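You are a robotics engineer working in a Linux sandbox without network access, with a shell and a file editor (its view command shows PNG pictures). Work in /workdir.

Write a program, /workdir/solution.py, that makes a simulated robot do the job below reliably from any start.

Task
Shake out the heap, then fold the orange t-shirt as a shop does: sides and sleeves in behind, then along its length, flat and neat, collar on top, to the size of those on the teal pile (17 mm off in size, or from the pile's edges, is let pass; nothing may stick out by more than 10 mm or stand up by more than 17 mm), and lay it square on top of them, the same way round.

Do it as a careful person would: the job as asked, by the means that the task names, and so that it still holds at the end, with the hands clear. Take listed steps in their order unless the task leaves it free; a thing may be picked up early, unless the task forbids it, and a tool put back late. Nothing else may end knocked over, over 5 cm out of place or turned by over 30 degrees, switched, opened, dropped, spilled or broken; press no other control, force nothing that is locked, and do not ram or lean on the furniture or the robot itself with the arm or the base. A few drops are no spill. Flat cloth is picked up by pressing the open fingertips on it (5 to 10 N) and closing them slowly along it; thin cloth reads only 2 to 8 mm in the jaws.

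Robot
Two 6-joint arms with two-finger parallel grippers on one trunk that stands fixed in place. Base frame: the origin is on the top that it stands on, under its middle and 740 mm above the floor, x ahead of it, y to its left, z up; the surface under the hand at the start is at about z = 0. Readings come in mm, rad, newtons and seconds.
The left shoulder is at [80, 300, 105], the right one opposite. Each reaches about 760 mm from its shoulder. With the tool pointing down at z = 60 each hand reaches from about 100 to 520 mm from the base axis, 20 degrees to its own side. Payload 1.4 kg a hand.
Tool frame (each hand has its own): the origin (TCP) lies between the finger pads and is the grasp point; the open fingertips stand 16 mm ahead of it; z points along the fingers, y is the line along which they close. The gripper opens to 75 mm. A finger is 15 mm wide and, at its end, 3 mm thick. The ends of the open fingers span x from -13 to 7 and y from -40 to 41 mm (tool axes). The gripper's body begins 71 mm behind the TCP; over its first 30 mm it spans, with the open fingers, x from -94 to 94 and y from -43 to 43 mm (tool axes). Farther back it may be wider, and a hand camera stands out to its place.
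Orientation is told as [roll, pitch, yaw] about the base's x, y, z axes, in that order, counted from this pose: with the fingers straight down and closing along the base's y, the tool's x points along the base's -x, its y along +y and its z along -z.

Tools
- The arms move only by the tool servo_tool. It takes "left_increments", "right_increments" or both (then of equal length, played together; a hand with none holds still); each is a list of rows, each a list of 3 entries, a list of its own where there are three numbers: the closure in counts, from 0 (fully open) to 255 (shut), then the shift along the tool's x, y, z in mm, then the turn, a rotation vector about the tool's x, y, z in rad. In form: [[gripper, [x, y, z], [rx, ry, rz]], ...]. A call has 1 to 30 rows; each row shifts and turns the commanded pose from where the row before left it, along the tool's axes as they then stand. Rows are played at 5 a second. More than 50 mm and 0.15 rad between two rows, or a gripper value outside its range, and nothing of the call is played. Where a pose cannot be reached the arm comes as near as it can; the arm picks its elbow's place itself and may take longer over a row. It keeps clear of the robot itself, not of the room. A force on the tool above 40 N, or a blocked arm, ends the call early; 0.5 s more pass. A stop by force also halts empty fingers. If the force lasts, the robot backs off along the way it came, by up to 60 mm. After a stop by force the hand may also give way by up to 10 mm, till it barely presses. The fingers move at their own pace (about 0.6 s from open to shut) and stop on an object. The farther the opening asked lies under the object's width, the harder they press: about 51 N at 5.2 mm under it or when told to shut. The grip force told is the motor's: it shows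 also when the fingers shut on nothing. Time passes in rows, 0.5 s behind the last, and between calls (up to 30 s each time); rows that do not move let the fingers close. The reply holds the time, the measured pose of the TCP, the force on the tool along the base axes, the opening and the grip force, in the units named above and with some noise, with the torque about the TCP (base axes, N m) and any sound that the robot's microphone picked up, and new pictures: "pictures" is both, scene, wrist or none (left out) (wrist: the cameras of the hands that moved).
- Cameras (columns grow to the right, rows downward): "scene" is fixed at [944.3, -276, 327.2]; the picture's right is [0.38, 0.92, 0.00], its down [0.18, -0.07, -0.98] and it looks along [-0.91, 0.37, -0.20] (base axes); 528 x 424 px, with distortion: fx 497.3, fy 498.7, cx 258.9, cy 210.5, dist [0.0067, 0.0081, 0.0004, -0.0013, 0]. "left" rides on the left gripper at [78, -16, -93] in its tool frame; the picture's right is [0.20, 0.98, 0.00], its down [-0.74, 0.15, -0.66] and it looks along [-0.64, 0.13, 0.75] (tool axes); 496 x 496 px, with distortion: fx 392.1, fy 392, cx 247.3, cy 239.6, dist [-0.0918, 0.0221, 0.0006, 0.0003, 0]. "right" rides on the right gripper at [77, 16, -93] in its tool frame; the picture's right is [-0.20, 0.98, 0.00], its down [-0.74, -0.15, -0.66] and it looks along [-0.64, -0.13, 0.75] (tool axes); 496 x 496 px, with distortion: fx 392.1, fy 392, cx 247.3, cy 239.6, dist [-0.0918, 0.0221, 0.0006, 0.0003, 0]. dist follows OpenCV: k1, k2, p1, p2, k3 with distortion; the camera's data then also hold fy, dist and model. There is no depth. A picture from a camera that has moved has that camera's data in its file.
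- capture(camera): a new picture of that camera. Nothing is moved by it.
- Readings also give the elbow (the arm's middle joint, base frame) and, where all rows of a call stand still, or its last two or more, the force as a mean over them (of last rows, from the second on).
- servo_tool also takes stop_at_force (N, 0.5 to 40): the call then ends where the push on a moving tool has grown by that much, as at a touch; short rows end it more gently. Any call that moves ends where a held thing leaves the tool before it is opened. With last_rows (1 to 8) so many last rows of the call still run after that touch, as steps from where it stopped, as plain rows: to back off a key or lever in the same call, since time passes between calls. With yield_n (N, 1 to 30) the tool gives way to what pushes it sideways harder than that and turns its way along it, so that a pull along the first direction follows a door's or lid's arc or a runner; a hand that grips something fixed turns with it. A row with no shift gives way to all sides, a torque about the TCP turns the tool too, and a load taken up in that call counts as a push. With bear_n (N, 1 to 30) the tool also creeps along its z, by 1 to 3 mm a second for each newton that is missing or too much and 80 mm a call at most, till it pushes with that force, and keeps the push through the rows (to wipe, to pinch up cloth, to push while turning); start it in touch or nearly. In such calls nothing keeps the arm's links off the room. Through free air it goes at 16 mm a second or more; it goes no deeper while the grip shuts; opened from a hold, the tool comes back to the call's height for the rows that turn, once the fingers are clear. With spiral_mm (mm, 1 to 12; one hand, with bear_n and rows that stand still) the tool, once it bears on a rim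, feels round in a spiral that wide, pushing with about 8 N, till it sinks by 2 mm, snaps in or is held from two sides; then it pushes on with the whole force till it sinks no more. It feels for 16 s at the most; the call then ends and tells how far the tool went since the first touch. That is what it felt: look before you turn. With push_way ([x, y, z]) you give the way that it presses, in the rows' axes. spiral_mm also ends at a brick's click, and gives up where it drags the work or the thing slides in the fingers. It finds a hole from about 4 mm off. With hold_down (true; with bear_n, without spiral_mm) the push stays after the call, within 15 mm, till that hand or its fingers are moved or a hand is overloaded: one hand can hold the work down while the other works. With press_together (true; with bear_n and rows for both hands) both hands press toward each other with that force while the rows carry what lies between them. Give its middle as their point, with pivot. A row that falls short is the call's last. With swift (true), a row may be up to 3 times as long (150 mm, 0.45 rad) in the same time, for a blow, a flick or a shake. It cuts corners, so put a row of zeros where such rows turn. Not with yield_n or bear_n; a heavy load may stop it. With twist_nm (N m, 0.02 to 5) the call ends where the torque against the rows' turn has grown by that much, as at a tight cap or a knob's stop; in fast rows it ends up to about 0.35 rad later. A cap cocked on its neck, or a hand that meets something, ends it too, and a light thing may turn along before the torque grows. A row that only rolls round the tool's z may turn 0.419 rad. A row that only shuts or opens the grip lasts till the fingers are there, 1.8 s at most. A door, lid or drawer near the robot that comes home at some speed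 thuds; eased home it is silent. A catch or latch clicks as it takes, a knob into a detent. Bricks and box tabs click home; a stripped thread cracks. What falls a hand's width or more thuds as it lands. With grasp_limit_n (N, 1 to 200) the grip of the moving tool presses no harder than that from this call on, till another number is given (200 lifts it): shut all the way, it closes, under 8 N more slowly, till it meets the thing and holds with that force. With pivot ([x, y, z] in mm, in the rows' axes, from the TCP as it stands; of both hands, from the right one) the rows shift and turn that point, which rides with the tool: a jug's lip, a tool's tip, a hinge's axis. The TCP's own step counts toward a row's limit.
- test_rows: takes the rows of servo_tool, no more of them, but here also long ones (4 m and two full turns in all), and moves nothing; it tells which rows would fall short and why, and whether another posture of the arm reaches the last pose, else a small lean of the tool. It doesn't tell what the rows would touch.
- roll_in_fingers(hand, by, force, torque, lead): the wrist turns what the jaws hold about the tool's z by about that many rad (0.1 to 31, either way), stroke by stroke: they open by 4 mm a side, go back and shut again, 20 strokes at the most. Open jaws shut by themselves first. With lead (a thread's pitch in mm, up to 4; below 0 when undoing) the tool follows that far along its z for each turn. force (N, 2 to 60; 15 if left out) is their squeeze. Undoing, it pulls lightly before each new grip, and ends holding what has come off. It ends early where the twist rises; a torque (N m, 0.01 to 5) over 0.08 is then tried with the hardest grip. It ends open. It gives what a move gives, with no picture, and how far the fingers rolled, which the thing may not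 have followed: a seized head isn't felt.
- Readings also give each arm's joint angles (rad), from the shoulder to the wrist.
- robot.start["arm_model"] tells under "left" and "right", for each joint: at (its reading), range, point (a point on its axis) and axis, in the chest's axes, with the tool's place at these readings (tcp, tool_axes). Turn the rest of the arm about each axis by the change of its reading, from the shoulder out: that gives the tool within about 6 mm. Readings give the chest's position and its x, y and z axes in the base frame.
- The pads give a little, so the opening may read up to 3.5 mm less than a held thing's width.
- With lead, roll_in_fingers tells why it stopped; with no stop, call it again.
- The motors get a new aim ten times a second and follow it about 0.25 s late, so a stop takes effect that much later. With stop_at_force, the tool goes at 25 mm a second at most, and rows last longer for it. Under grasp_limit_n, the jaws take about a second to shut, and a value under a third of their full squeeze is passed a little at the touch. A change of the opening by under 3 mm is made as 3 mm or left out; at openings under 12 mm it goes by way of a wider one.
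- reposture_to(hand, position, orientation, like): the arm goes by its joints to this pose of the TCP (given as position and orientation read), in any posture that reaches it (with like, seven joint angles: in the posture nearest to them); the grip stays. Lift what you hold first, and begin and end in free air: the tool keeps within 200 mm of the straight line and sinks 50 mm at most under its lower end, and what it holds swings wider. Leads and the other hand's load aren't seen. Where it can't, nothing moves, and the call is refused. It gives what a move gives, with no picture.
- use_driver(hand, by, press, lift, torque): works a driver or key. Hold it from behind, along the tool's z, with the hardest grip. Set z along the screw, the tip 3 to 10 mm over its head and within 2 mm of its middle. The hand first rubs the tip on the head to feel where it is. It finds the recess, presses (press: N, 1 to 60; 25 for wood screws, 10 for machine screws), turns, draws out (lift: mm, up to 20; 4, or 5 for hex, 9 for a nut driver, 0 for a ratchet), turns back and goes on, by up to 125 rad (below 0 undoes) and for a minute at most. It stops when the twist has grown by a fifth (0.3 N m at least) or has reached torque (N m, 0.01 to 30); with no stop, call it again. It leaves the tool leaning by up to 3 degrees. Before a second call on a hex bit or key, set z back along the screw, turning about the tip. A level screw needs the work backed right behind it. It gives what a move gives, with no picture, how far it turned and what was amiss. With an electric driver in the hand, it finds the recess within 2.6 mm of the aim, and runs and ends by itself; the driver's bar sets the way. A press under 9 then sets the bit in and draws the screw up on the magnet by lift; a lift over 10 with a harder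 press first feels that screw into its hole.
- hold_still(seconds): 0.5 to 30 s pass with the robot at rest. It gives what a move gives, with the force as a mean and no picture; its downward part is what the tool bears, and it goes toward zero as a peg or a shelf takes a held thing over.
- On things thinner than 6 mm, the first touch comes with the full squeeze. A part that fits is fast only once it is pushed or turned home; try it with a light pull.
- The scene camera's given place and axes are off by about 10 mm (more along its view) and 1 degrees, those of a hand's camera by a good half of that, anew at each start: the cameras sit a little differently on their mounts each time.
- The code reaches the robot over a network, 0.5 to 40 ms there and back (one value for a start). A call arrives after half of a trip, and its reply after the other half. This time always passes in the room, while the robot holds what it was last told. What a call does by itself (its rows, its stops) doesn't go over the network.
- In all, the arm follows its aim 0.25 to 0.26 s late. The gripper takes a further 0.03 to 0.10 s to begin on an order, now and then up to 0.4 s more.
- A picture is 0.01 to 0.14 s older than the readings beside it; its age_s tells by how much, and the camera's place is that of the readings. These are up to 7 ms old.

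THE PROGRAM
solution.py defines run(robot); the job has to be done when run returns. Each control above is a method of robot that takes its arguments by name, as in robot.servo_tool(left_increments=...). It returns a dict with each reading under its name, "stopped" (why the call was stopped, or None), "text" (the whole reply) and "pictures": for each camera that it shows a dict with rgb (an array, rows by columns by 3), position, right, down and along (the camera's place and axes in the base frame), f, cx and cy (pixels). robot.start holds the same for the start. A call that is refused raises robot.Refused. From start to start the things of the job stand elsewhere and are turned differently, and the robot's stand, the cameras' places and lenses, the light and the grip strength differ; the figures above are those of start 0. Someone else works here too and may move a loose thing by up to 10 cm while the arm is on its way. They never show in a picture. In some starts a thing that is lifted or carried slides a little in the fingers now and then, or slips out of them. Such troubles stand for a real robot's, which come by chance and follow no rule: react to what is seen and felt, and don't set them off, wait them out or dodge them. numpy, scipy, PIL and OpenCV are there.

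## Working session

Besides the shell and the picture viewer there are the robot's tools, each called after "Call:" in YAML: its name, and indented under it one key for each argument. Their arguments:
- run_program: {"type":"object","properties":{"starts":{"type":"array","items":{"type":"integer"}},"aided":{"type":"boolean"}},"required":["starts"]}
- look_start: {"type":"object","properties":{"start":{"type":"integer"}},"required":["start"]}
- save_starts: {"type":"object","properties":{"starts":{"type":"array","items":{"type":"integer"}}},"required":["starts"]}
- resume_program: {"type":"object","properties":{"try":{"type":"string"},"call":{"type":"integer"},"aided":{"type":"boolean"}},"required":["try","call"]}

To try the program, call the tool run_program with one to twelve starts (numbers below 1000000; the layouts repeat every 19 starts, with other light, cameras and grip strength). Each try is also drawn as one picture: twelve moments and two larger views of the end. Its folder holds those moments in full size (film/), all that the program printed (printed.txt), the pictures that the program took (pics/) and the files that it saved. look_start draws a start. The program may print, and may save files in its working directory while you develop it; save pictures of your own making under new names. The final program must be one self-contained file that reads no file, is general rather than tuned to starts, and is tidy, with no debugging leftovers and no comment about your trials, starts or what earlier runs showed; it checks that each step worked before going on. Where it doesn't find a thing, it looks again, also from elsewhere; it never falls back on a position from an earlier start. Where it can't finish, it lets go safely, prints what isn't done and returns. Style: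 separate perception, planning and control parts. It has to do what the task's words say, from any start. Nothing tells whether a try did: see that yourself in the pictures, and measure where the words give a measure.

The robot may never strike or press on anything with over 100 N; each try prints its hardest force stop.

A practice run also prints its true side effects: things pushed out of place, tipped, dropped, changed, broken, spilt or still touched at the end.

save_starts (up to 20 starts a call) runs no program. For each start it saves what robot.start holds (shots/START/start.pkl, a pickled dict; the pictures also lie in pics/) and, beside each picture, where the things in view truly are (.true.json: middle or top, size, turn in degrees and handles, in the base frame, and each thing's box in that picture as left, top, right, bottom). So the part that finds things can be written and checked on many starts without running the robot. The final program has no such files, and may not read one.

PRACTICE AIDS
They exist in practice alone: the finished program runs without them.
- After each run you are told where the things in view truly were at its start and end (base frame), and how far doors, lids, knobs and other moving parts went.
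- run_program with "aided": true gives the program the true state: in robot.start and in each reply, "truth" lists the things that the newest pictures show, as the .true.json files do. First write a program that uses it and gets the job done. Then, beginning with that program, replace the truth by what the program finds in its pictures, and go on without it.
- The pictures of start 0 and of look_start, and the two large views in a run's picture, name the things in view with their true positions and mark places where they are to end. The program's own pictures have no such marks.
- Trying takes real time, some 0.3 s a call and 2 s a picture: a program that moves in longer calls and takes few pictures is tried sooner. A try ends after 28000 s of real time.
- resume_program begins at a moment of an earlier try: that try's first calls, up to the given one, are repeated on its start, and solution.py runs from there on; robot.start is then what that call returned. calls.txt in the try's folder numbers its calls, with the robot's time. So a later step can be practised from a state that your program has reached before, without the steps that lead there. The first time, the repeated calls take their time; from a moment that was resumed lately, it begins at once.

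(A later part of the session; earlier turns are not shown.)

View /workdir/tmp.png

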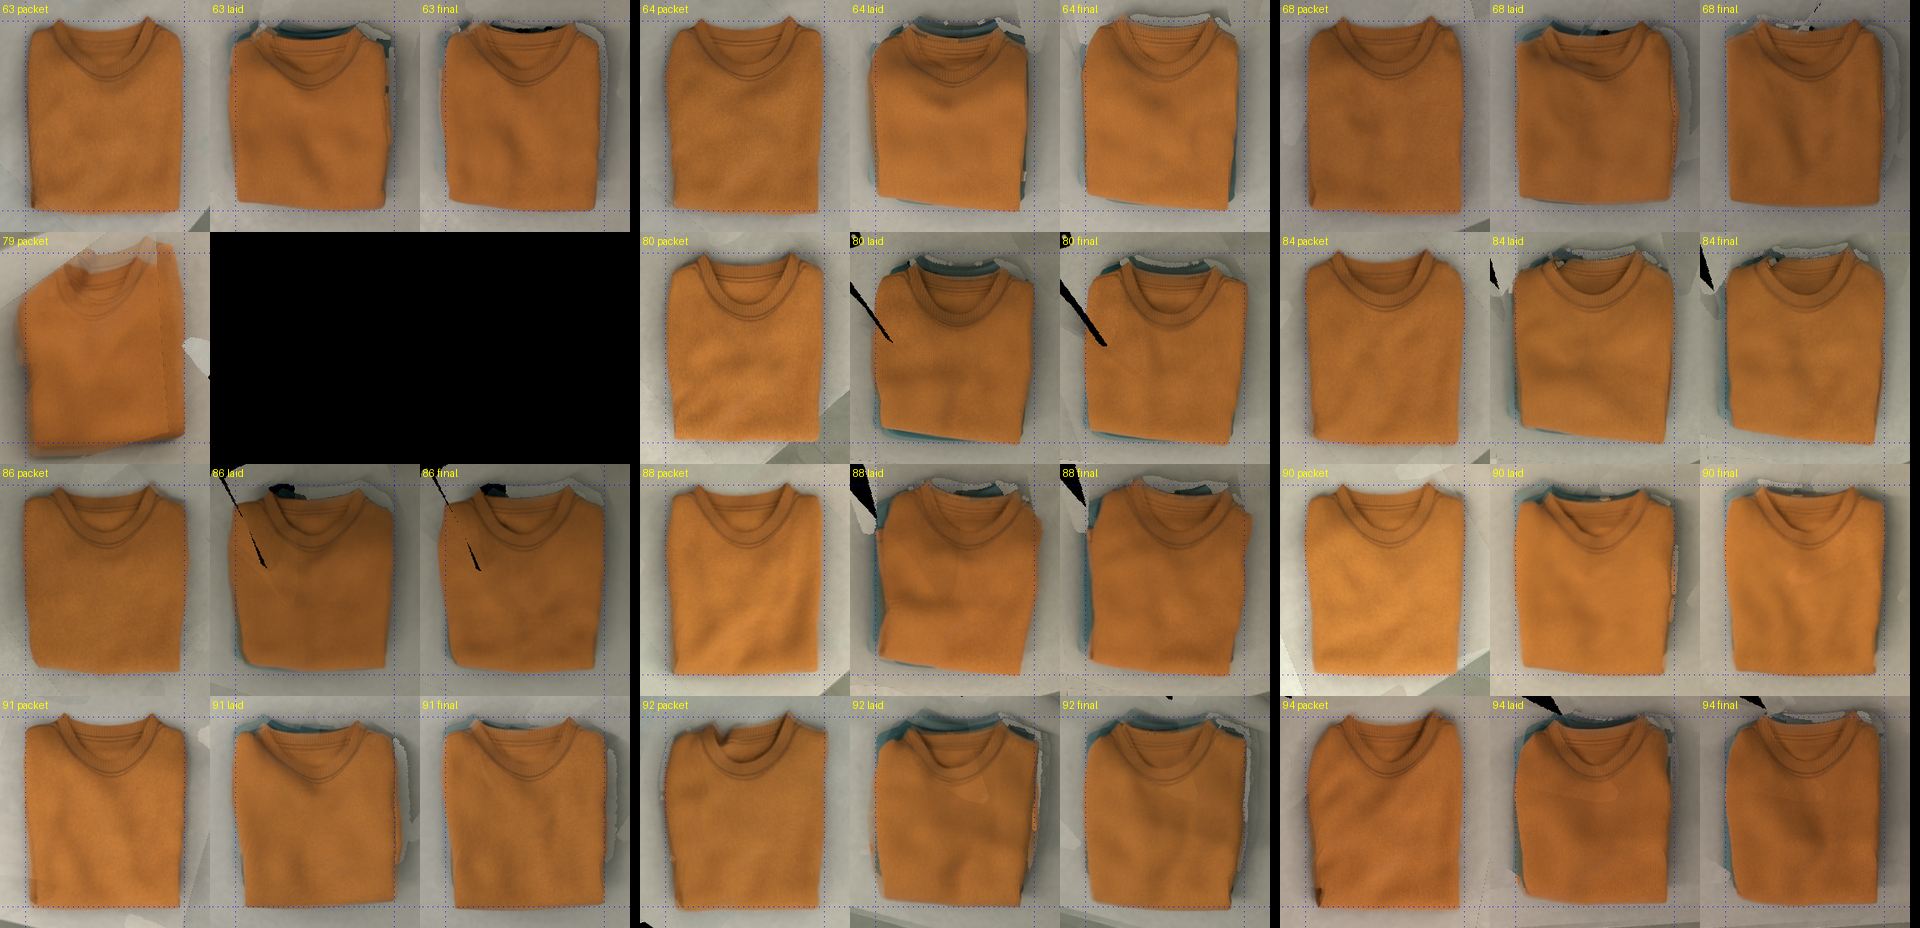

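```bash
cd /workdir; wc -l src/*; cat src/f_job.py
```

```text
   190 src/a_head.py
   210 src/b2_plan.py
   301 src/b3_moves.py
   112 src/b4_room.py
   400 src/b_percept.py
   253 src/c_control.py
   174 src/e_skills.py
   301 src/f_job.py
   137 src/x_dev.py
  2078 total


# ---------------------------------------------------------------- the job

class Job:
    """The steps in their order. Each looks first, has a few tries, and checks what it did."""
    TRIES = 3

    def __init__(self, robot):
        self.driver = Driver(robot)
        self.eyes = Eyes(self.driver)
        self.hands = Hands(self.driver, self.eyes)
        self.postures = self.driver.postures
        self.room = self.pile = None
        self.shirt, self.folded = None, []      # the shirt's frame and its folded sides, till it is folded in half
        self.excess = 0.0                       # by which the side that was folded last came out too wide
        self.packet = self.toes = None

    def steps(self):
        return [("finding the shirt and the pile", self.survey),
                ("laying the shirt out within reach", self.spread_out),
                *(("folding in a side and its sleeve", lambda side=side: self.fold_side(side)) for side in SideFold.ORDER),
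                ("folding the shirt along its length", self.fold_in_half),
                ("turning it the same way round as the pile", self.turn_packet),
                ("laying it on the pile", self.lay_on_pile),
                ("flattening it square on the pile", self.finish)]

    # ---- looking

    def survey(self):
        """Look over the table, find the flat shirt and calibrate both arms on it; then find the pile."""
        arms, views = self.driver.arms, []
        for _ in range(self.TRIES):
            views += self.eyes.sweep()
            shirt, _, _ = match_outline(whole_table(views, CLOTH_Z), OUTLINE, np.radians(np.arange(-180, 180, 4)))
            if shirt is not None:
                corners = shirt.world([[410, 140], [410, -140], [120, 190], [120, -190]])
                views += self.eyes.study("right", corners) + self.eyes.study("left", corners)
                self.shirt, misfit = calibrate(arms, views, self.eyes.learn_fingers(views), shirt)
                if misfit < 3.0:
                    break
                for arm in arms.values():
                    arm.errors = Arm.USUAL
                views = []
        else:
            raise Trouble("no orange shirt was found lying open")
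        self.room = Room(arms, self.shirt)
        self.find_pile(rough_pile(views))

    def find_pile(self, guess):
        for _ in range(self.TRIES):
            guess = guess or rough_pile(self.eyes.sweep())
            if guess is not None:
                views = self.eyes.look_round(guess.origin)
                self.pile = fit_pile(views, guess)
                if self.pile and np.linalg.norm(self.pile.frame.origin - guess.origin) < 30:
                    self.room.set_pile(self.pile)
                    self.postures.obstacles = pile_as_balls(self.pile)
                    return
                guess = rough_pile(views)
        raise Trouble("the teal pile was not found")

    def find_cloth(self, guess, outline, z):
        """Look at the cloth where it should be, and farther afield if it isn't all there. Returns frame and views."""
        low, high = outline.min(0), outline.max(0)
        middle, spread = (low + high) / 2, np.maximum((high - low) / 2 - [110, 170], [0, 0])
        spots = [middle + spread * way for way in ([-1, -1], [1, -1], [1, 1], [-1, 1])[:2 ** np.sum(spread > 20)]]
        frame = guess
        for swing in (40, 80, 80):
            angles = guess.angle + np.radians(np.arange(-swing, swing + 1, 4))
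            views = self.eyes.look_over(frame.world(spots))
            found, agreement, cover = match_outline(whole_table(views, z), outline, angles)
            if agreement > 0.8 and cover > 0.65 and np.linalg.norm(found.world(middle) - frame.world(middle)) < 50:
                return found, self.eyes.fill_in(views, found.world(outline))
            if found is None:
                found = match_outline(whole_table(self.eyes.sweep(), z), outline, angles)[0]
            frame = found or frame
        raise Trouble("the shirt does not lie as it should")

    def find_shirt(self):
        frame, views = self.find_cloth(self.shirt, shirt_outline(self.folded), CLOTH_Z)
        self.shirt = refit(views, frame, self.folded)
        return views

    def find_strip(self):
        """The shirt with both sides folded in, as wide as it is at the shoulders."""
        points = cloth_points(self.find_shirt(), self.shirt, 5.5)
        strip = fit_piece(points, self.shirt.angle)
        low, high = side_edges(points, strip.collar, [CollarFold.GRIP_U + 4])[0]
        aside = (low + high) / 2
        return Piece(strip.frame.at([0, aside / 2], -aside / strip.length), strip.length, high - low)

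    def find_packet(self):
        frame, views = self.find_cloth(self.packet.frame, self.packet.outline, 12.0)
        views += [self.eyes.look_at(hand, frame.origin) for hand in HANDS if self.driver.arms[hand] is not views[0].arm]
        self.packet = fit_piece(cloth_points(views, frame, 12.0), frame.angle)

    # ---- bringing the cloth within reach

    def slide_to(self, piece, end, z, force):
        """Slide a piece to another frame, or half way there if no hand can do that. Returns the frame it went to."""
        for goal in (end, piece.frame.toward(end, 2)[1]):
            slide = plan_slide(self.postures, piece, goal, z)
            if slide:
                return goal if self.hands.slide(slide, force) else piece.frame
        raise Trouble("no hand can slide the shirt")

    def place_shirt(self, strains):
        """Slide the open shirt to where these moves are easy. Returns False if there is no such place."""
        for _ in range(self.TRIES):
            now = worst_strain(strains, self.postures, self.shirt, 25.0)
            if now < 12.0:
                break
            outline = shirt_outline(self.folded)
            place = self.room.best_place(self.shirt, outline, np.linspace(-0.3, 0.3, 7), np.arange(-160, 161, 20), strains, 20.0)
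            if place is None or now < 25.0 and np.abs(place.world(outline) - self.shirt.world(outline)).max() < 25:
                return place is not None
            low, high = np.clip([outline.min(0), outline.max(0)], [0, -166], [434, 166])
            middle = (low + high) / 2
            self.shirt = self.slide_to(Piece(self.shirt.at(middle), *(high - low)), place.at(middle), CLOTH_Z, 6.0).at(-middle)
            self.find_shirt()
        return True

    def spread_out(self):
        """Put the shirt where all its folds can be made, or else both side folds."""
        self.find_shirt()
        sides = [side_strain(side) for side in SideFold.ORDER]
        self.place_shirt(sides + [collar_strain(436.0, 172.0, 201.0)]) or self.place_shirt(sides)

    def place_strip(self):
        """Slide the strip to where both hands can fold it, with room for them beside the pile."""
        for _ in range(self.TRIES):
            strip = self.find_strip()
            strains = [collar_strain(strip.length, strip.width)]
            now = worst_strain(strains, self.postures, strip.frame, 300.0)
            place = now > 10 and self.room.best_place(strip.frame, strip.outline, np.linspace(-0.9, 0.9, 13),
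                                                      np.arange(-200, 201, 25), strains, min(60.0, now - 15), 100.0)
            if not place or np.abs(place.world(strip.outline) - strip.frame.world(strip.outline)).max() < 15:
                return strip
            self.shirt = self.slide_to(strip, place, 8.0, 7.0).at(strip.frame.local(self.shirt.origin))
        return self.find_strip()

    # ---- folding

    def fold_side(self, side):
        fold = SideFold(side, self.excess)
        for attempt in range(self.TRIES):
            if attempt:
                self.find_shirt()
            self.place_shirt([side_strain(side)])
            if self.take_sleeve_over(fold) and self.press_side(fold):
                return
        raise Trouble("the sleeve could not be taken over")

    def take_sleeve_over(self, fold):
        driver, hands, shirt = self.driver, self.hands, self.shirt
        hand = fold.plan(self.postures, shirt, hands.FEASIBLE)[1]
        view, = self.eyes.look_from(hands.prepare({hand: fold.outline(shirt)}, 55.0))
        sleeve, agreement = find_part([view], shirt, fold.sleeve, 75, 24, 0.2, cell=1.0)
        if agreement < 0.5:
            return False
        landed = hands.pinch(hand, lambda share_open: fold.grip(sleeve, share_open))
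        tip, tool = driver.pose(hand)
        if not hands.holding(1.0, hands=[hand]):
            hands.rise(hand, opening=20.0)
            return False
        dragged = Frame(shirt.origin + tip[:2] - landed, shirt.angle)
        driver.follow({hand: fold.course(dragged, sleeve, tool, tip[:2], sleeve.local(landed), 16)})
        hands.let_go(hand, -fold.onward @ shirt.axes)
        return True

    def press_side(self, fold):
        """Check the new fold and pat it flat. Returns False if the side still lies open."""
        side, stations = fold.side, np.linspace(25, 415, 8)
        views = self.eyes.look_over(self.shirt.world([[110, 20 * side], [340, 20 * side]]))
        self.shirt = refit(views, self.shirt, self.folded + [side])
        edge = side * side_edges(cloth_points(views, self.shirt, 8.0), self.shirt, stations)[:, int(side > 0)]
        if edge.max() > fold.line + 45:
            return False
        self.folded.append(side)
        self.excess = np.median(edge[:3]) - fold.line
        along = np.c_[stations, np.polyval(np.polyfit(stations, edge, 1), stations) - 12][::-1]
        spots = np.vstack([along, [[100, 15], [120, -35], [160, -5]]]) * [1, side]
        self.hands.pat(self.shirt.world(spots), CLOTH_Z, 35.0 + 10 * len(self.folded))
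        return True

    def fold_in_half(self):
        hands = self.hands
        for _ in range(self.TRIES):
            strip = self.place_strip()
            fold = CollarFold(strip)
            hands.begin(fold.outline())
            if hands.nip(fold) and hands.holding(1.0):
                break
            hands.slip_out(fold.held)
        else:
            raise Trouble("the shoulders could not be taken")
        arch = fold.arch(32)
        if not hands.move(goals_of(arch)):
            raise Trouble("the arms were stopped over the fold")
        hands.slip_out({hand: course[-1] for hand, course in arch.items()})
        self.packet = Piece(strip.frame.at([strip.length / 2 - 85, 0], np.pi), 230.0, strip.width + 4)
        self.find_packet()
        if abs(self.packet.length - self.pile.length) > 45:
            raise Trouble("the fold did not halve the shirt")
        hands.pat(self.packet.frame.world(in_pairs([[-30, 58], [10, 58], [50, 58]])), 8.0, 55.0)
        self.find_packet()

    # ---- stacking

    def turn_packet(self):
        """Turn the packet on the table till its collar is toward the robot and both hands can carry it."""
        for left in range(self.TRIES + 1, -1, -1):
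            packet = self.packet
            if self.toes is None:
                turned = replace(packet, frame=Frame(packet.frame.origin, self.pile.frame.angle / 4 - 0.45))
                self.toes = Carry.best_toes(Postures(self.driver.arms), turned, self.pile)
            if self.toes is None:
                raise Trouble("the pile is out of reach")
            strains = [carry_strain(packet, self.pile, self.toes)]
            now = worst_strain(strains, self.postures, packet.frame, 300.0)
            place = now > 25 and left and self.room.best_place(
                packet.frame, packet.outline, wrap(np.arange(-0.75, 0.35, 0.15) - packet.frame.angle),
                np.arange(-120, 121, 30), [tolerant(strains[0], 0.1)], min(80.0, now - 15))
            if not place:
                return
            beyond = place.at([0, 0], 0.06 * (place.angle - packet.frame.angle))    # the cloth lags behind the fingers
            self.packet = replace(packet, frame=self.slide_to(packet, beyond, 8.0, 8.0))
            self.find_packet()

    def take_up_packet(self):
        """Scoop the packet up and lift it off the table. Returns the carry, and where the hands now are."""
        hands = self.hands
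        for attempt in range(self.TRIES):
            self.find_pile(self.pile.frame)
            self.find_packet()
            self.turn_packet()
            carry = Carry(self.driver.arms, self.packet, self.pile, self.toes, 6.0 + 6.0 * attempt)
            hands.begin(carry.outline())
            if hands.scoop(carry) and hands.holding((5.5, 4.5, 1.0)[attempt]):
                hands.bias = {hand: np.zeros(3) for hand in HANDS}
                low = carry.slack(carry.held, 65.0)
                if hands.glide(carry.held, low, 6) and hands.holding(1.0):
                    return carry, low
                hands.glide(low, carry.held, 6)
            hands.slip_out(carry.held)
        raise Trouble("the folded shirt could not be taken up")

    def lay_on_pile(self):
        hands = self.hands
        carry, low = self.take_up_packet()
        early, past = carry.lying(carry.SHORT), carry.lying(carry.PAST)
        up, over, near = carry.slack(carry.held, carry.HEIGHT), carry.slack(early, carry.HEIGHT), carry.slack(early, PILE_TOP + 60)
        for first, second, steps in ((low, up, 6), (up, over, 20), (over, near, 5)):
            if not hands.glide(first, second, steps) or not hands.holding(1.0):
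                raise Trouble("the folded shirt was lost on the way")
        hands.correct({hand: jaws.goal() for hand, jaws in near.items()}, (1, 1, 1))
        for first, second, steps in ((near, early, 6), (early, past, 7), (past, carry.laid, 2)):
            hands.glide(first, second, steps)
        laid, short = dict(carry.laid), carry.short_hand()
        if short:                           # it lets go first, and the other one draws the shirt the rest of the way
            hands.slip_out({short: laid.pop(short)})
            square = {hand: carry.square[hand].moved(Carry.STRETCH) for hand in laid}
            hands.glide(laid, square, 5)
            laid = square
        hands.slip_out(laid)

    def finish(self):
        """Pat the shirt flat and square its edges. Pats come in pairs and keep off the edges, which they would spread."""
        pile, spots, nudges = self.pile, [[30, 55], [-10, 55], [-50, 55], [70, 55], [30, 20]], []
        for round_ in range(self.TRIES + 1):
            for nudge in nudges:
                self.hands.nudge(nudge)
            self.hands.pat(pile.frame.world(in_pairs(spots)), PILE_TOP + 10, 60.0)
            views = self.eyes.look_round(pile.frame.origin)
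            uv = footprint(views, pile.frame, ORANGE, np.arange(PILE_TOP + 6, PILE_TOP + 30, 4))
            if len(uv) < 5000:
                raise Trouble("the shirt does not lie on the pile")
            bumps = peaks(height_map(views, pile.frame, np.arange(PILE_TOP, PILE_TOP + 56, 1.5)), PILE_TOP + 32, 24.0)
            spots = np.clip(bumps[:4, :2], [-80, -58], [80, 58])
            nudges = Nudge.needed(pile, pile.frame.world(uv), 8.0) if round_ < 2 else []
            if not len(spots) and not nudges:
                break
        self.eyes.park(*HANDS)
        beyond = np.r_[-uv.min(0), uv.max(0)] - np.tile([pile.length, pile.width], 2) / 2
        print("The shirt lies on the pile, %.0f by %.0f mm; its edges are at most %.0f mm off the pile's."
              % (*np.ptp(uv, axis=0), np.abs(beyond).max()))
        if np.abs(beyond).max() > 17:
            raise Trouble("the shirt does not lie square")


def run(robot):
    job = Job(robot)
    steps = job.steps()
    for number, (_, step) in enumerate(steps):
        try:
            step()
        except (Trouble, robot.Refused) as trouble:
            print(f"Stopped: {trouble}. Not done: " + "; ".join(name for name, _ in steps[number:]) + ".")
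            job.hands.put_down()
            return
```

```bash
cd /workdir; cat runs/061_start79/log.txt | cut -c1-220 | tail -150
```

```text
  [12] travel<look_from<look_at     t=15.2 real=17 r aim[ 481.3 -324.7  279.2] off[-2.8  1.2  4.4] z[ 51  24 -83] F[ 0.5 -0.3  1.4] e=1.06 w=74.9 
  [13] look_from<look_at<look_over  t=15.9 real=18 r aim[ 481.3 -324.7  279.2] off[-2.5  1.2  4.2] z[ 51  24 -83] F[-0.2  0.6 -0.2] e=1.06 w=74.9 
  [14] travel<look_from<look_at     t=17.1 real=19 r aim[ 356.3 -213.8  279. ] off[2.3 0.8 4.6] z[ 43  35 -83] F[ 0.6 -1.1  0.8] e=1.51 w=74.9 
  [15] look_from<look_at<look_over  t=17.8 real=20 r aim[ 356.3 -213.8  279. ] off[2.3 0.8 4.6] z[ 43  35 -83] F[ 0.9 -0.4  0.4] e=1.51 w=74.9 
  [16] travel<look_from<look_at     t=19.2 real=21 r aim[ 295.1 -374.3  252.2] off[ 4.3 -1.3  3.9] z[ 54   4 -84] F[ 1.2 -0.4  1.7] e=1.79 w=74.9 
  [17] look_from<look_at<look_over  t=19.9 real=22 r aim[ 295.1 -374.3  252.2] off[ 3.9 -2.   3.8] z[ 54   4 -84] F[0.6 0.1 0. ] e=1.79 w=74.9 
   match (259,-504,0.80) 0.98 0.95
  [18] travel<park<look_at          t=22.4 real=24 r aim[ 282.8 -422.1  206.9] off[-2.7  2.8 -1.8] z[ 35 -15 -93] F[-1.   0.2 -1.6] e=1.60 w=74.9 
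  [19] travel<look_from<look_at     t=26.9 real=27 l aim[ 167.9 -163.9  299.8] off[ 0.1  2.9 -0.5] z[ 38 -45 -81] F[ 0.2  2.7 -3.1] e=0.72 w=74.9 
  [20] look_from<look_at<fill_in    t=27.6 real=28 l aim[ 167.9 -163.9  299.8] off[0.1 2.4 1. ] z[ 38 -45 -81] F[-0.6  1.9 -1.1] e=0.72 w=74.9 
R shirt 20 (259,-503,0.80) [] 
R   shirt own [[434, 167, 2], [432, -166, 2], [85, -251, 3], [88, 255, 3]] corners [[432, -166], [434, 167], [88, 255], [85, -251]] neck [-1.  3.] top 10.0 open 1.0
R slide 20 (411,-348,0.80) -> (431,-348,0.80) {'left': ([177.0, 126.0], 0.0), 'right': ([-142.0, -126.0], 0.0)}
  [21] travel<park<prepare          t=56.4 real=103 l aim[279.1 404.6 195.2] off[0.2 0.5 0.6] z[ 22  14 -97] F[ 1.1 -0.5  0. ] e=1.59 w=74.9 
R   plan ['slide', 'slide_to'] 10 []
  [22] travel<begin<slide           t=59.4 real=105 l aim[ 444.  -133.1   73. ] off[-0.8 -3.5  4.9] z[ 36 -35 -86] F[-1.9  2.  -1.2] e=0.53 w=74.9 
  [22] travel<begin<slide           t=59.4 real=105 r aim[ 401.9 -537.2   73. ] off[-0.5  3.9  4. ] z[  9  -7 -99] F[-1.6  0.9  0.7] e=0.97 w=74.9 
  [23] move<descend<slide           t=60.7 real=106 l aim[ 444.  -133.1   28. ] off[-1.2 -1.8  5.3] z[ 32 -31 -90] F[-1.6  3.   0.1] e=0.56 w=74.9 
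  [23] move<descend<slide           t=60.7 real=106 r aim[ 401.9 -537.2   28. ] off[-1.   0.4  5.1] z[   2   -2 -100] F[-1.5  0.3 -0.2] e=0.94 w=74.9 
  [24] move<slide<slide_to          t=61.5 real=107 l aim[ 444.9 -131.9   11. ] off[-0.9 -2.9  6.5] z[ 30 -30 -91] F[-3.1  3.2 -1. ] e=0.55 w=74.9 
  [24] move<slide<slide_to          t=61.5 real=107 r aim[ 402.6 -537.5   11. ] off[-1.1 -0.1  3.3] z[   0   -1 -100] F[-0.4  0.5 -0.2] e=0.94 w=74.9 
  [25] move<slide<slide_to          t=63.2 real=117 l aim[ 449.6 -113.8  -31.7] off[  4.  -16.   35.1] z[ 30 -29 -91] F[-2.2  0.1  8.6] e=0.53 w=74.9 
  [25] move<slide<slide_to          t=63.2 real=117 r aim[ 425.  -539.5  -14.9] off[-7.1  0.7 17.3] z[   0   -1 -100] F[-2.3  0.2  4.5] e=0.84 w=74.9 
  [26] follow<rise<slide            t=64.5 real=122 l aim[ 453.6 -129.7   78.4] off[ 0.1  0.6 -5.1] z[ 36 -35 -86] F[ 2.7 -3.2  1. ] e=0.55 w=74.9 
  [26] follow<rise<slide            t=64.5 real=122 r aim[ 417.9 -538.8   77.4] off[ 3.3 -2.5 -2.3] z[ 12 -11 -99] F[ 1.8 -1.3  0.6] e=0.89 w=74.9 
  [27] travel<park<look_at          t=67.3 real=124 l aim[279.1 404.6 195.2] off[0.6 0.  0.1] z[ 22  15 -96] F[0.8 0.5 0.6] e=1.60 w=74.9 
  [28] travel<look_from<look_at     t=69.5 real=126 r aim[ 357.7 -465.7  278.6] off[ 2.2 -2.1 -2.6] z[ 53   0 -85] F[ 1.3  0.8 -1.1] e=1.43 w=74.9 
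  [29] look_from<look_at<look_over  t=70.2 real=127 r aim[ 357.7 -465.7  278.6] off[ 2.2 -2.1 -2.6] z[ 53   0 -85] F[ 0.5  0.1 -0.7] e=1.43 w=74.9 
  [30] travel<look_from<look_at     t=71.7 real=128 r aim[ 496.5 -323.3  279.5] off[-2.4  0.8  3.2] z[ 51  24 -82] F[ 1.8 -0.1  1.5] e=0.99 w=74.9 
  [31] look_from<look_at<look_over  t=72.4 real=130 r aim[ 496.5 -323.3  279.5] off[-1.6  0.5  3.4] z[ 51  24 -82] F[0.4 0.7 1.2] e=0.99 w=74.9 
  [32] travel<look_from<look_at     t=73.7 real=131 r aim[ 377.9 -213.2  278.9] off[3.8 2.4 3.4] z[ 42  35 -84] F[ 0.  -0.3  0. ] e=1.44 w=74.9 
  [33] look_from<look_at<look_over  t=74.4 real=132 r aim[ 377.9 -213.2  278.9] off[3.6 1.7 3.2] z[ 42  35 -84] F[ 0.2 -0.7  0.6] e=1.44 w=74.9 
  [34] travel<look_from<look_at     t=75.8 real=133 r aim[ 298.  -367.1  256.2] off[ 4.7 -2.3  2.4] z[ 54   6 -84] F[1.4 0.3 0.7] e=1.79 w=74.9 
  [35] look_from<look_at<look_over  t=76.5 real=134 r aim[ 298.  -367.1  256.2] off[ 2.5 -3.1  1.2] z[ 54   6 -84] F[ 1.8 -0.2  1.6] e=1.79 w=74.9 
   match (269,-505,0.80) 0.97 0.94
  [36] travel<park<look_at          t=79.0 real=136 r aim[ 282.8 -422.1  206.9] off[-2.6  2.2 -1.6] z[ 35 -15 -92] F[-0.5 -0.2 -0.9] e=1.61 w=74.9 
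  [37] travel<look_from<look_at     t=83.5 real=139 l aim[ 168.7 -163.3  299.5] off[-0.4  0.2  1.5] z[ 39 -44 -81] F[ 0.4  1.6 -0.9] e=0.69 w=74.9 
  [38] look_from<look_at<fill_in    t=84.2 real=141 l aim[ 168.7 -163.3  299.5] off[-0.4  0.2  1.5] z[ 39 -44 -81] F[ 1.   2.2 -1.7] e=0.69 w=74.9 
R shirt 38 (268,-502,0.79) [] 
R   shirt own [[434, 167, 2], [432, -165, 2], [86, -250, 3], [88, 254, 2]] corners [[432, -165], [434, 167], [88, 254], [86, -250]] neck [-0.  1.] top 9.0 open 1.0
R == step 2 folding in a side and its sleeve at call 38 t 84 real 141
  [39] travel<park<prepare          t=89.2 real=145 l aim[279.1 404.6 195.2] off[0.3 0.6 0.2] z[ 21  15 -97] F[ 0.9  0.  -0.1] e=1.59 w=74.9 
R   plan ['fold_side', 'run'] 8 ['right']
  [40] travel<look_from<take_sleeve_over t=91.8 real=147 r aim[ 502.1 -584.8   56.8] off[-3.4  1.4 -4.1] z[ -8 -49 -87] F[ 2.  -1.2  0.9] e=0.61 w=74.9 
  [41] look_from<take_sleeve_over<fold_side t=92.5 real=148 r aim[ 502.1 -584.8   56.8] off[-0.  -0.  -2.9] z[ -6 -50 -86] F[ 4.4 -0.9  0.9] e=0.63 w=74.9 
R   sleeve [-7. 20.] 0.0 0.83
  [42] move<descend<pinch           t=93.9 real=149 r aim[ 490.2 -577.3   16. ] off[0.7 0.6 6.3] z[ -3 -27 -96] F[-1.8  1.6  0.1] e=0.71 w=29.4 
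  [43] move<pinch<take_sleeve_over  t=94.6 real=151 r aim[ 489.8 -577.7    2. ] off[-1.   1.5  5.1] z[ -3 -21 -98] F[ 1.6 -0.4  0.2] e=0.71 w=29.4 
  [44] move<pinch<take_sleeve_over  t=95.5 real=159 r aim[ 484.6 -565.3  -28.9] off[ 4.2 -9.2 31.4] z[ -3 -19 -98] F[-1.6  0.4  8.4] e=0.69 w=29.4 
  [45] move<pinch<take_sleeve_over  t=97.5 real=175 r aim[ 463.3 -563.6  -24.7] off[18.9 -9.7 27.1] z[   4   -6 -100] F[ 3.  -1.1  7.6] e=0.80 w=4.3 
R   pinch 45 [74.9, 4.3]
  [46] follow<take_sleeve_over<fold_side t=101.3 real=204 r aim[ 310.9 -415.6   14. ] off[3.  0.5 2.9] z[ 11 -62 -78] F[0.6 0.  0. ] e=2.12 w=4.0 
  [47] let_go<take_sleeve_over<fold_side t=102.4 real=211 r aim[ 310.9 -415.6   14. ] off[2.2 0.3 2.2] z[ 11 -62 -78] F[0.4 0.4 0.8] e=2.13 w=34.0 
  [48] follow<let_go<take_sleeve_over t=104.1 real=220 r aim[ 304.3 -386.3   79. ] off[-1.9  1.2 -4.5] z[  9 -62 -78] F[-0.3 -0.8 -0.9] e=1.98 w=34.0 
  [49] travel<look_from<look_at     t=108.5 real=224 r aim[ 295.7 -394.   278.4] off[ 1.  -1.3 -2.2] z[ 57  -1 -82] F[-0.2 -0.5 -0.4] e=1.73 w=74.6 
  [50] look_from<look_at<look_over  t=109.3 real=226 r aim[ 295.7 -394.   278.4] off[ 0.9 -1.6 -2.2] z[ 57  -1 -82] F[ 1.2 -1.   0.4] e=1.73 w=74.6 
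  [51] travel<look_from<look_at     t=110.6 real=227 r aim[ 455.2 -271.   279. ] off[-1.7 -1.6  6.1] z[ 47  29 -83] F[ 0.8 -0.3  1.1] e=1.16 w=74.6 
  [52] look_from<look_at<look_over  t=111.4 real=229 r aim[ 455.2 -271.   279. ] off[-1.6  0.4  4.7] z[ 46  30 -84] F[0.5 0.1 0.9] e=1.16 w=74.6 
  [53] travel<pat<press_side        t=114.1 real=231 r aim[ 613.3 -259.    48. ] off[ -7.2  -0.5 -13.7] z[ 44   4 -90] F[-1.2 -0.1  0.5] e=0.51 w=20.1 
  [57] pat<press_side<fold_side     t=136.1 real=335 r aim[ 375.9 -380.3   48. ] off[-1.5 -0.9 -4.2] z[   1    0 -100] F[ 1.   0.2 -0.9] e=1.49 w=20.1 
R   side True 84.5 -14.5
R == step 3 folding in a side and its sleeve at call 57 t 136 real 335
R   plan ['fold_side', 'run'] 11 []
  [58] travel<look_from<take_sleeve_over t=137.6 real=337 r aim[ 183.5 -260.2   57. ] off[1.4 0.4 1.3] z[-27  -6 -96] F[0.2 0.1 1.3] e=2.08 w=74.9 
  [59] look_from<take_sleeve_over<fold_side t=138.3 real=339 r aim[ 183.5 -260.2   57. ] off[1.3 0.6 1.3] z[-27  -5 -96] F[ 0.1 -0.7  0.6] e=2.08 w=74.9 
R   sleeve [-5. -0.] 0.04 0.93
  [60] move<descend<pinch           t=139.7 real=340 r aim[ 178.7 -257.2   16. ] off[1.2 0.7 3.4] z[-39 -10 -92] F[-0.8  0.2 -0.2] e=2.11 w=29.0 
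  [61] move<pinch<take_sleeve_over  t=140.4 real=342 r aim[ 177.8 -257.7    2. ] off[-0.1  0.1  5.1] z[-41 -10 -91] F[0.5 0.6 3.7] e=2.13 w=29.0 
  [62] move<pinch<take_sleeve_over  t=141.4 real=349 r aim[ 200.8 -251.5  -15.7] off[-20.8  -5.5  21.3] z[-40 -10 -91] F[ 0.5  0.4 10. ] e=2.13 w=29.0 
  [63] move<pinch<take_sleeve_over  t=143.3 real=364 r aim[ 206.2 -274.3  -15.5] off[-25.7   3.6  21.1] z[-42  -7 -90] F[-0.2  3.6 10.3] e=2.13 w=4.0 
R   pinch 63 [74.9, 4.0]
  [64] follow<take_sleeve_over<fold_side t=147.1 real=390 r aim[ 351.4 -462.3   22. ] off[-1.8  3.8  2.7] z[-34 -28 -90] F[0.1 1.1 0.6] e=1.51 w=4.0 
  [65] let_go<take_sleeve_over<fold_side t=148.2 real=398 r aim[ 351.4 -462.3   22. ] off[-1.7  3.8  2.7] z[-34 -28 -90] F[-1.6  1.  -0.5] e=1.51 w=33.7 
  [66] follow<let_go<take_sleeve_over t=150.0 real=407 r aim[ 380.4 -469.2   86.7] off[ 0.4  0.4 -3. ] z[-21 -51 -83] F[ 2.2 -0.2 -0.2] e=1.47 w=33.7 
  [67] travel<look_from<look_at     t=155.9 real=411 r aim[ 298.1 -379.3  269. ] off[ 2.5 -3.2  1.2] z[ 56   1 -83] F[-0.1 -1.   0.1] e=1.75 w=74.9 
  [68] look_from<look_at<look_over  t=156.6 real=413 r aim[ 298.1 -379.3  269. ] off[ 2.5 -3.2  1.2] z[ 56   1 -83] F[1.2 0.  0.1] e=1.75 w=74.9 
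  [69] travel<look_from<look_at     t=158.0 real=414 r aim[ 431.5 -245.6  278.9] off[-4.   1.4  4.2] z[ 44  32 -84] F[ 0.  -0.3  1.1] e=1.26 w=74.9 
  [70] look_from<look_at<look_over  t=158.7 real=415 r aim[ 431.5 -245.6  278.9] off[-2.6  3.1  4.2] z[ 44  32 -84] F[ 0.3 -0.2 -0.4] e=1.26 w=74.9 
  [71] travel<pat<press_side        t=162.4 real=418 r aim[ 516.4 -156.3   58. ] off[0.5 1.8 8. ] z[ 24   8 -97] F[2.1 0.8 1.3] e=0.55 w=20.1 
  [75] pat<press_side<fold_side     t=184.0 real=521 r aim[ 383.2 -386.    58. ] off[-0.8  0.5 -4.3] z[   1    0 -100] F[-1.2  0.2 -1. ] e=1.42 w=20.1 
R   side True 84.5 -0.5
R == step 4 folding the shirt along its length at call 75 t 184 real 521
  [76] travel<look_from<look_at     t=187.7 real=523 r aim[ 293.1 -397.   271.4] off[ 1.3 -2.1  1.9] z[ 57  -2 -82] F[ 0.9 -0.6 -0.1] e=1.74 w=74.9 
  [77] look_from<look_at<look_over  t=188.4 real=525 r aim[ 293.1 -397.   271.4] off[ 1.3 -2.1  1.9] z[ 57  -2 -82] F[0.8 0.2 0.5] e=1.74 w=74.9 
  [78] travel<look_from<look_at     t=189.7 real=526 r aim[ 435.1 -266.7  278.9] off[-2.9  1.   6.2] z[ 45  30 -84] F[ 0.3 -0.7  0.4] e=1.23 w=74.9 
  [79] look_from<look_at<look_over  t=190.4 real=528 r aim[ 435.1 -266.7  278.9] off[-2.7  2.4  6.3] z[ 45  30 -84] F[-0.9 -0.4  0.5] e=1.23 w=74.9 
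   match (259,-495,0.76) 0.91 0.83
R shirt 79 (262,-485,0.74) [-1, 1] [(-76, 86), (-76, 84), (-80, 82), (-82, 81), (-82, 82), (-82, 83), (-80, 86)]
R   shirt own [[414, 67, 6], [415, -50, 6], [63, 24, 11], [79, -69, 19]] corners [[423, 87], [2, 82], [-2, -69], [427, -79]] neck [-2.  1.] top 22.0 open 0.49
R strip (414,-344,0.73) 434x160
R slide 79 (414,-344,0.73) -> (364,-269,0.43) {'right': ([-44.0, 40.0], 0.0)}
R   plan ['slide', 'slide_to'] 1 []
  [80] travel<begin<slide           t=222.4 real=587 r aim[ 354.5 -343.6   78. ] off[0.6 1.7 5.7] z[   2    0 -100] F[-1.2  0.9  0.9] e=1.57 w=74.9 
  [81] move<descend<slide           t=223.7 real=588 r aim[ 354.5 -343.6   33. ] off[0.4 1.1 4.9] z[   0    0 -100] F[-0.1  0.1  0. ] e=1.70 w=74.9 
  [82] move<slide<slide_to          t=224.4 real=591 r aim[ 354.3 -344.4   16. ] off[0.6 1.8 4.7] z[   0    0 -100] F[-0.8  0.4 -0.4] e=1.74 w=74.9 
  [83] move<slide<slide_to          t=227.4 real=615 r aim[ 307.6 -256.9   -2.2] off[ 8.  -1.5  6.9] z[   2   -3 -100] F[ 2.4 -1.3  4.4] e=2.06 w=74.9 
  [84] follow<rise<slide            t=228.8 real=622 r aim[ 315.6 -258.4   79.7] off[-0.7  0.2 -3.1] z[  -1   -3 -100] F[ 0.2 -0.3 -0.2] e=1.82 w=74.9 
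  [85] travel<look_from<look_at     t=231.2 real=624 r aim[ 303.4 -313.4  250.8] off[ 1.  -0.4 -1.3] z[ 49  17 -85] F[ 0.7  0.6 -0.6] e=1.81 w=74.9 
  [86] look_from<look_at<look_over  t=232.0 real=626 r aim[ 303.4 -313.4  250.8] off[ 1.  -1.2 -1.5] z[ 49  17 -85] F[ 0.2  0.8 -0.8] e=1.81 w=74.9 
  [87] travel<look_from<look_at     t=233.1 real=627 r aim[ 410.4 -228.3  278.8] off[-7.   3.3  0.3] z[ 41  34 -85] F[-0.6 -1.   0. ] e=1.34 w=74.9 
  [88] look_from<look_at<look_over  t=233.8 real=629 r aim[ 410.4 -228.3  278.8] off[-6.5  3.2  0.6] z[ 41  34 -85] F[-0.6 -0.8  0.3] e=1.34 w=74.9 
   match (180,-371,0.43) 0.9 0.78
  [89] travel<park<look_at          t=236.3 real=632 r aim[ 282.8 -422.1  206.9] off[0.9 1.9 0.4] z[ 35 -15 -92] F[0.5 0.1 0.8] e=1.59 w=74.9 
  [90] travel<look_from<look_at     t=240.8 real=635 l aim[ 166.8 -162.8  296.3] off[-0.2  1.   3. ] z[ 38 -45 -81] F[ 0.4  0.3 -0.2] e=0.72 w=74.9 
  [91] look_from<look_at<fill_in    t=241.5 real=637 l aim[ 166.8 -162.8  296.3] off[-0.2  1.   3. ] z[ 38 -45 -81] F[ 0.3  0.9 -0.8] e=0.72 w=74.9 
R shirt 91 (184,-366,0.43) [-1, 1] [(-76, 82), (-76, 80), (-78, 84), (-80, 84), (-84, 82), (-88, 80), (-87, 78)]
R   shirt own [[415, 59, 6], [410, -58, 6], [64, 25, 11], [84, -68, 19]] corners [[426, 79], [1, 81], [-16, -55], [420, -87]] neck [-1. -1.] top 22.0 open 0.49
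R strip (372,-281,0.41) 434x158
  [92] travel<park<prepare          t=275.8 real=740 l aim[279.1 404.6 195.2] off[0.4 0.1 0.7] z[ 21  14 -97] F[1.6 0.9 1.3] e=1.59 w=74.9 
R   plan ['fold_in_half', 'run'] 83 ['right']
  [93] travel<begin<fold_in_half    t=280.1 real=747 l aim[ 189.3 -283.2   79.7] off[0.1 1.6 2.6] z[-28 -59 -76] F[-1.4  2.1 -0.1] e=0.99 w=36.0 
  [93] travel<begin<fold_in_half    t=280.1 real=747 r aim[ 244.9 -412.3   79.5] off[ 1.7 -0.1  3.1] z[ 14  42 -89] F[0.  0.  0.7] e=1.86 w=36.0 
  [94] move<descend<nip             t=281.5 real=748 l aim[ 189.2 -283.1   23.7] off[ 0.5 -2.8  9.5] z[-40 -61 -68] F[-0.8 -1.   0.7] e=1.18 w=36.0 
  [94] move<descend<nip             t=281.5 real=748 r aim[ 244.9 -412.3   23.6] off[-3.2  4.1  3.5] z[-14  47 -87] F[-1.9  1.   0. ] e=1.81 w=36.0 
  [95] move<nip<fold_in_half        t=282.6 real=751 l aim[ 188.6 -278.8    5.6] off[ 0.7 -2.9 10.8] z[-42 -61 -67] F[-0.5 -0.2 -0.1] e=1.25 w=36.0 
  [95] move<nip<fold_in_half        t=282.6 real=751 r aim[ 248.2 -416.     8.4] off[0.6 1.8 3.5] z[-14  47 -87] F[-0.7  0.3  0.4] e=1.80 w=36.0 
  [96] move<nip<fold_in_half        t=284.6 real=763 l aim[ 190.8 -282.     1.6] off[-0.5 -3.5 10.9] z[-43 -61 -67] F[-1.7  1.7  0.8] e=1.22 w=3.0 
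  [96] move<nip<fold_in_half        t=284.6 real=763 r aim[ 246.9 -411.4    7.2] off[-0.9  0.9  3.2] z[-15  47 -87] F[ 0.5 -1.3  2.9] e=1.82 w=2.0 
  [97] move<glide<nip               t=285.9 real=772 l aim[ 188.8 -281.4   24.1] off[ 1.2  0.9 -7.1] z[-36 -66 -66] F[ 0.2 -1.5 -0.9] e=1.40 w=3.0 
  [97] move<glide<nip               t=285.9 real=772 r aim[ 247.  -414.9   24. ] off[-1.3  1.4 -2.7] z[ -7  53 -85] F[ 0.6 -0.9 -1.3] e=1.81 w=2.0 
R   nip 97 True [3.0, 2.0]
  [99] move<fold_in_half<run        t=295.2 real=839 l aim[ 549.2 -125.5   26. ] off[ 0.3 -1.9  8. ] z[ 37 -84 -40] F[-1.1  0.6  1.2] e=1.35 w=2.6 
  [99] move<fold_in_half<run        t=295.2 real=839 r aim[ 606.7 -259.    26.6] off[-2.7  1.5 -2.5] z[ 18  77 -61] F[ 3.4 -1.7 -1.5] e=0.54 w=1.7 
  [100] move<slip_out<fold_in_half   t=298.2 real=857 l aim[531.4 -84.5 113.9] off[-3.2 -1.2 -9.1] z[ 36 -83 -42] F[-0.2 -0.3 -1. ] e=1.49 w=25.7 
  [100] move<slip_out<fold_in_half   t=298.2 real=857 r aim[ 623.4 -299.9  113.6] off[  1.5   2.6 -11.5] z[ 34  91 -24] F[-2.2  1.6 -0.1] e=0.55 w=26.1 
  [101] travel<park<look_at          t=301.4 real=859 l aim[279.1 404.6 195.2] off[ 2.5 -1.2  0.4] z[ 23  14 -96] F[ 0.  -0.3 -0.6] e=1.60 w=74.6 
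  [102] travel<look_from<look_at     t=303.1 real=861 r aim[ 433.7 -229.9  278.9] off[ 0.3  1.6 -4.7] z[ 41  34 -85] F[-1.6  0.  -1.9] e=1.25 w=74.9 
  [103] look_from<look_at<look_over  t=303.9 real=862 r aim[ 433.7 -229.9  278.9] off[ 0.1  1.6 -4.2] z[ 41  34 -85] F[-1.2  0.3 -2.4] e=1.25 w=74.9 
   match (535,-225,3.62) 0.89 0.96
  [104] travel<look_from<look_at     t=308.0 real=866 r aim[ 472.5 -193.7  294.6] off[-1.3  0.4  2.2] z[ 58 -10 -81] F[0.6 0.7 0.4] e=0.98 w=74.9 
  [105] look_from<look_at<fill_in    t=308.7 real=868 r aim[ 472.5 -193.7  294.6] off[-1.3  0.4  2.2] z[ 58 -10 -81] F[ 0.1 -0.2 -0.4] e=0.98 w=74.9 
  [106] travel<park<look_at          t=312.7 real=871 r aim[ 282.8 -422.1  206.9] off[ 2.6 -0.8  2.4] z[ 35 -17 -92] F[ 0.9 -0.1  0.3] e=1.58 w=74.9 
  [107] travel<look_from<look_at     t=315.1 real=874 l aim[360.6 -77.1 325.9] off[ 2.1 -0.3  3.2] z[ 22 -59 -78] F[-1.6  0.6 -3.4] e=0.58 w=74.6 
  [108] look_from<look_at<find_packet t=315.9 real=875 l aim[360.6 -77.1 325.9] off[ 2.1 -0.3  3.1] z[ 22 -59 -78] F[-0.9  0.6 -1.1] e=0.58 w=74.6 
R packet 108 (531,-224,3.54) 249x187
R   packet own [[-44, -76, 5], [-47, 41, 5], [36, -29, 13], [73, -16, 5]] corners [[-59, -92], [129, -90], [119, 76], [-97, 64]] neck [-94. -14.] top 45.0 open 0.27
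  [109] travel<park<pat              t=318.5 real=879 l aim[279.1 404.6 195.2] off[ 1.7 -1.6  0.2] z[ 21  13 -97] F[0.9 0.8 0.8] e=1.59 w=74.6 
  [110] travel<pat<fold_in_half      t=320.2 real=880 r aim[ 536.1 -159.    63. ] off[ -2.8   3.5 -10.8] z[ 27   9 -96] F[2.7 0.6 0.3] e=0.47 w=19.5 
  [112] pat<fold_in_half<run         t=332.9 real=957 r aim[ 507.1 -296.9   63. ] off[ 0.5  2.2 -7.9] z[ 16   0 -99] F[-0.9  0.4 -1.1] e=0.74 w=19.5 
  [113] travel<look_from<look_at     t=335.3 real=959 r aim[ 473.4 -222.9  279.3] off[ 2.4  0.5 -3. ] z[ 42  34 -84] F[-2.1  0.7 -2. ] e=1.04 w=74.9 
  [114] look_from<look_at<look_over  t=336.0 real=961 r aim[ 473.4 -222.9  279.3] off[ 2.6  0.5 -2.3] z[ 43  34 -84] F[-1.3  0.7  0. ] e=1.04 w=74.9 
   match (505,-230,3.68) 0.77 0.61
  [115] travel<look_from<look_at     t=337.0 real=962 r aim[ 451.3 -226.6  279. ] off[4.6 0.3 2.2] z[ 43  33 -84] F[0.9 0.4 0.3] e=1.14 w=74.9 
  [116] look_from<look_at<look_over  t=337.7 real=963 r aim[ 451.3 -226.6  279. ] off[5.  0.3 1.4] z[ 43  33 -84] F[ 0.4 -0.7  1.8] e=1.14 w=74.9 
   match (525,-215,3.68) 0.77 0.61
  [117] travel<look_from<look_at     t=338.7 real=964 r aim[ 467.7 -213.5  279.3] off[-1.5 -1.3  2.9] z[ 43  34 -84] F[-1.5 -0.1 -0.8] e=1.07 w=74.9 
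  [118] look_from<look_at<look_over  t=339.4 real=966 r aim[ 467.7 -213.5  279.3] off[-1.5 -1.3  2.9] z[ 43  34 -84] F[-0.9  0.7 -2. ] e=1.07 w=74.9 
   match (505,-230,3.68) 0.77 0.61
R TROUBLE Trouble('the shirt does not lie as it should') 
  [119] travel<park<put_down         t=341.9 real=967 r aim[ 282.8 -422.1  206.9] off[3.3 1.6 2.8] z[ 36 -16 -92] F[-0.1  0.1  1.3] e=1.57 w=74.9 
```

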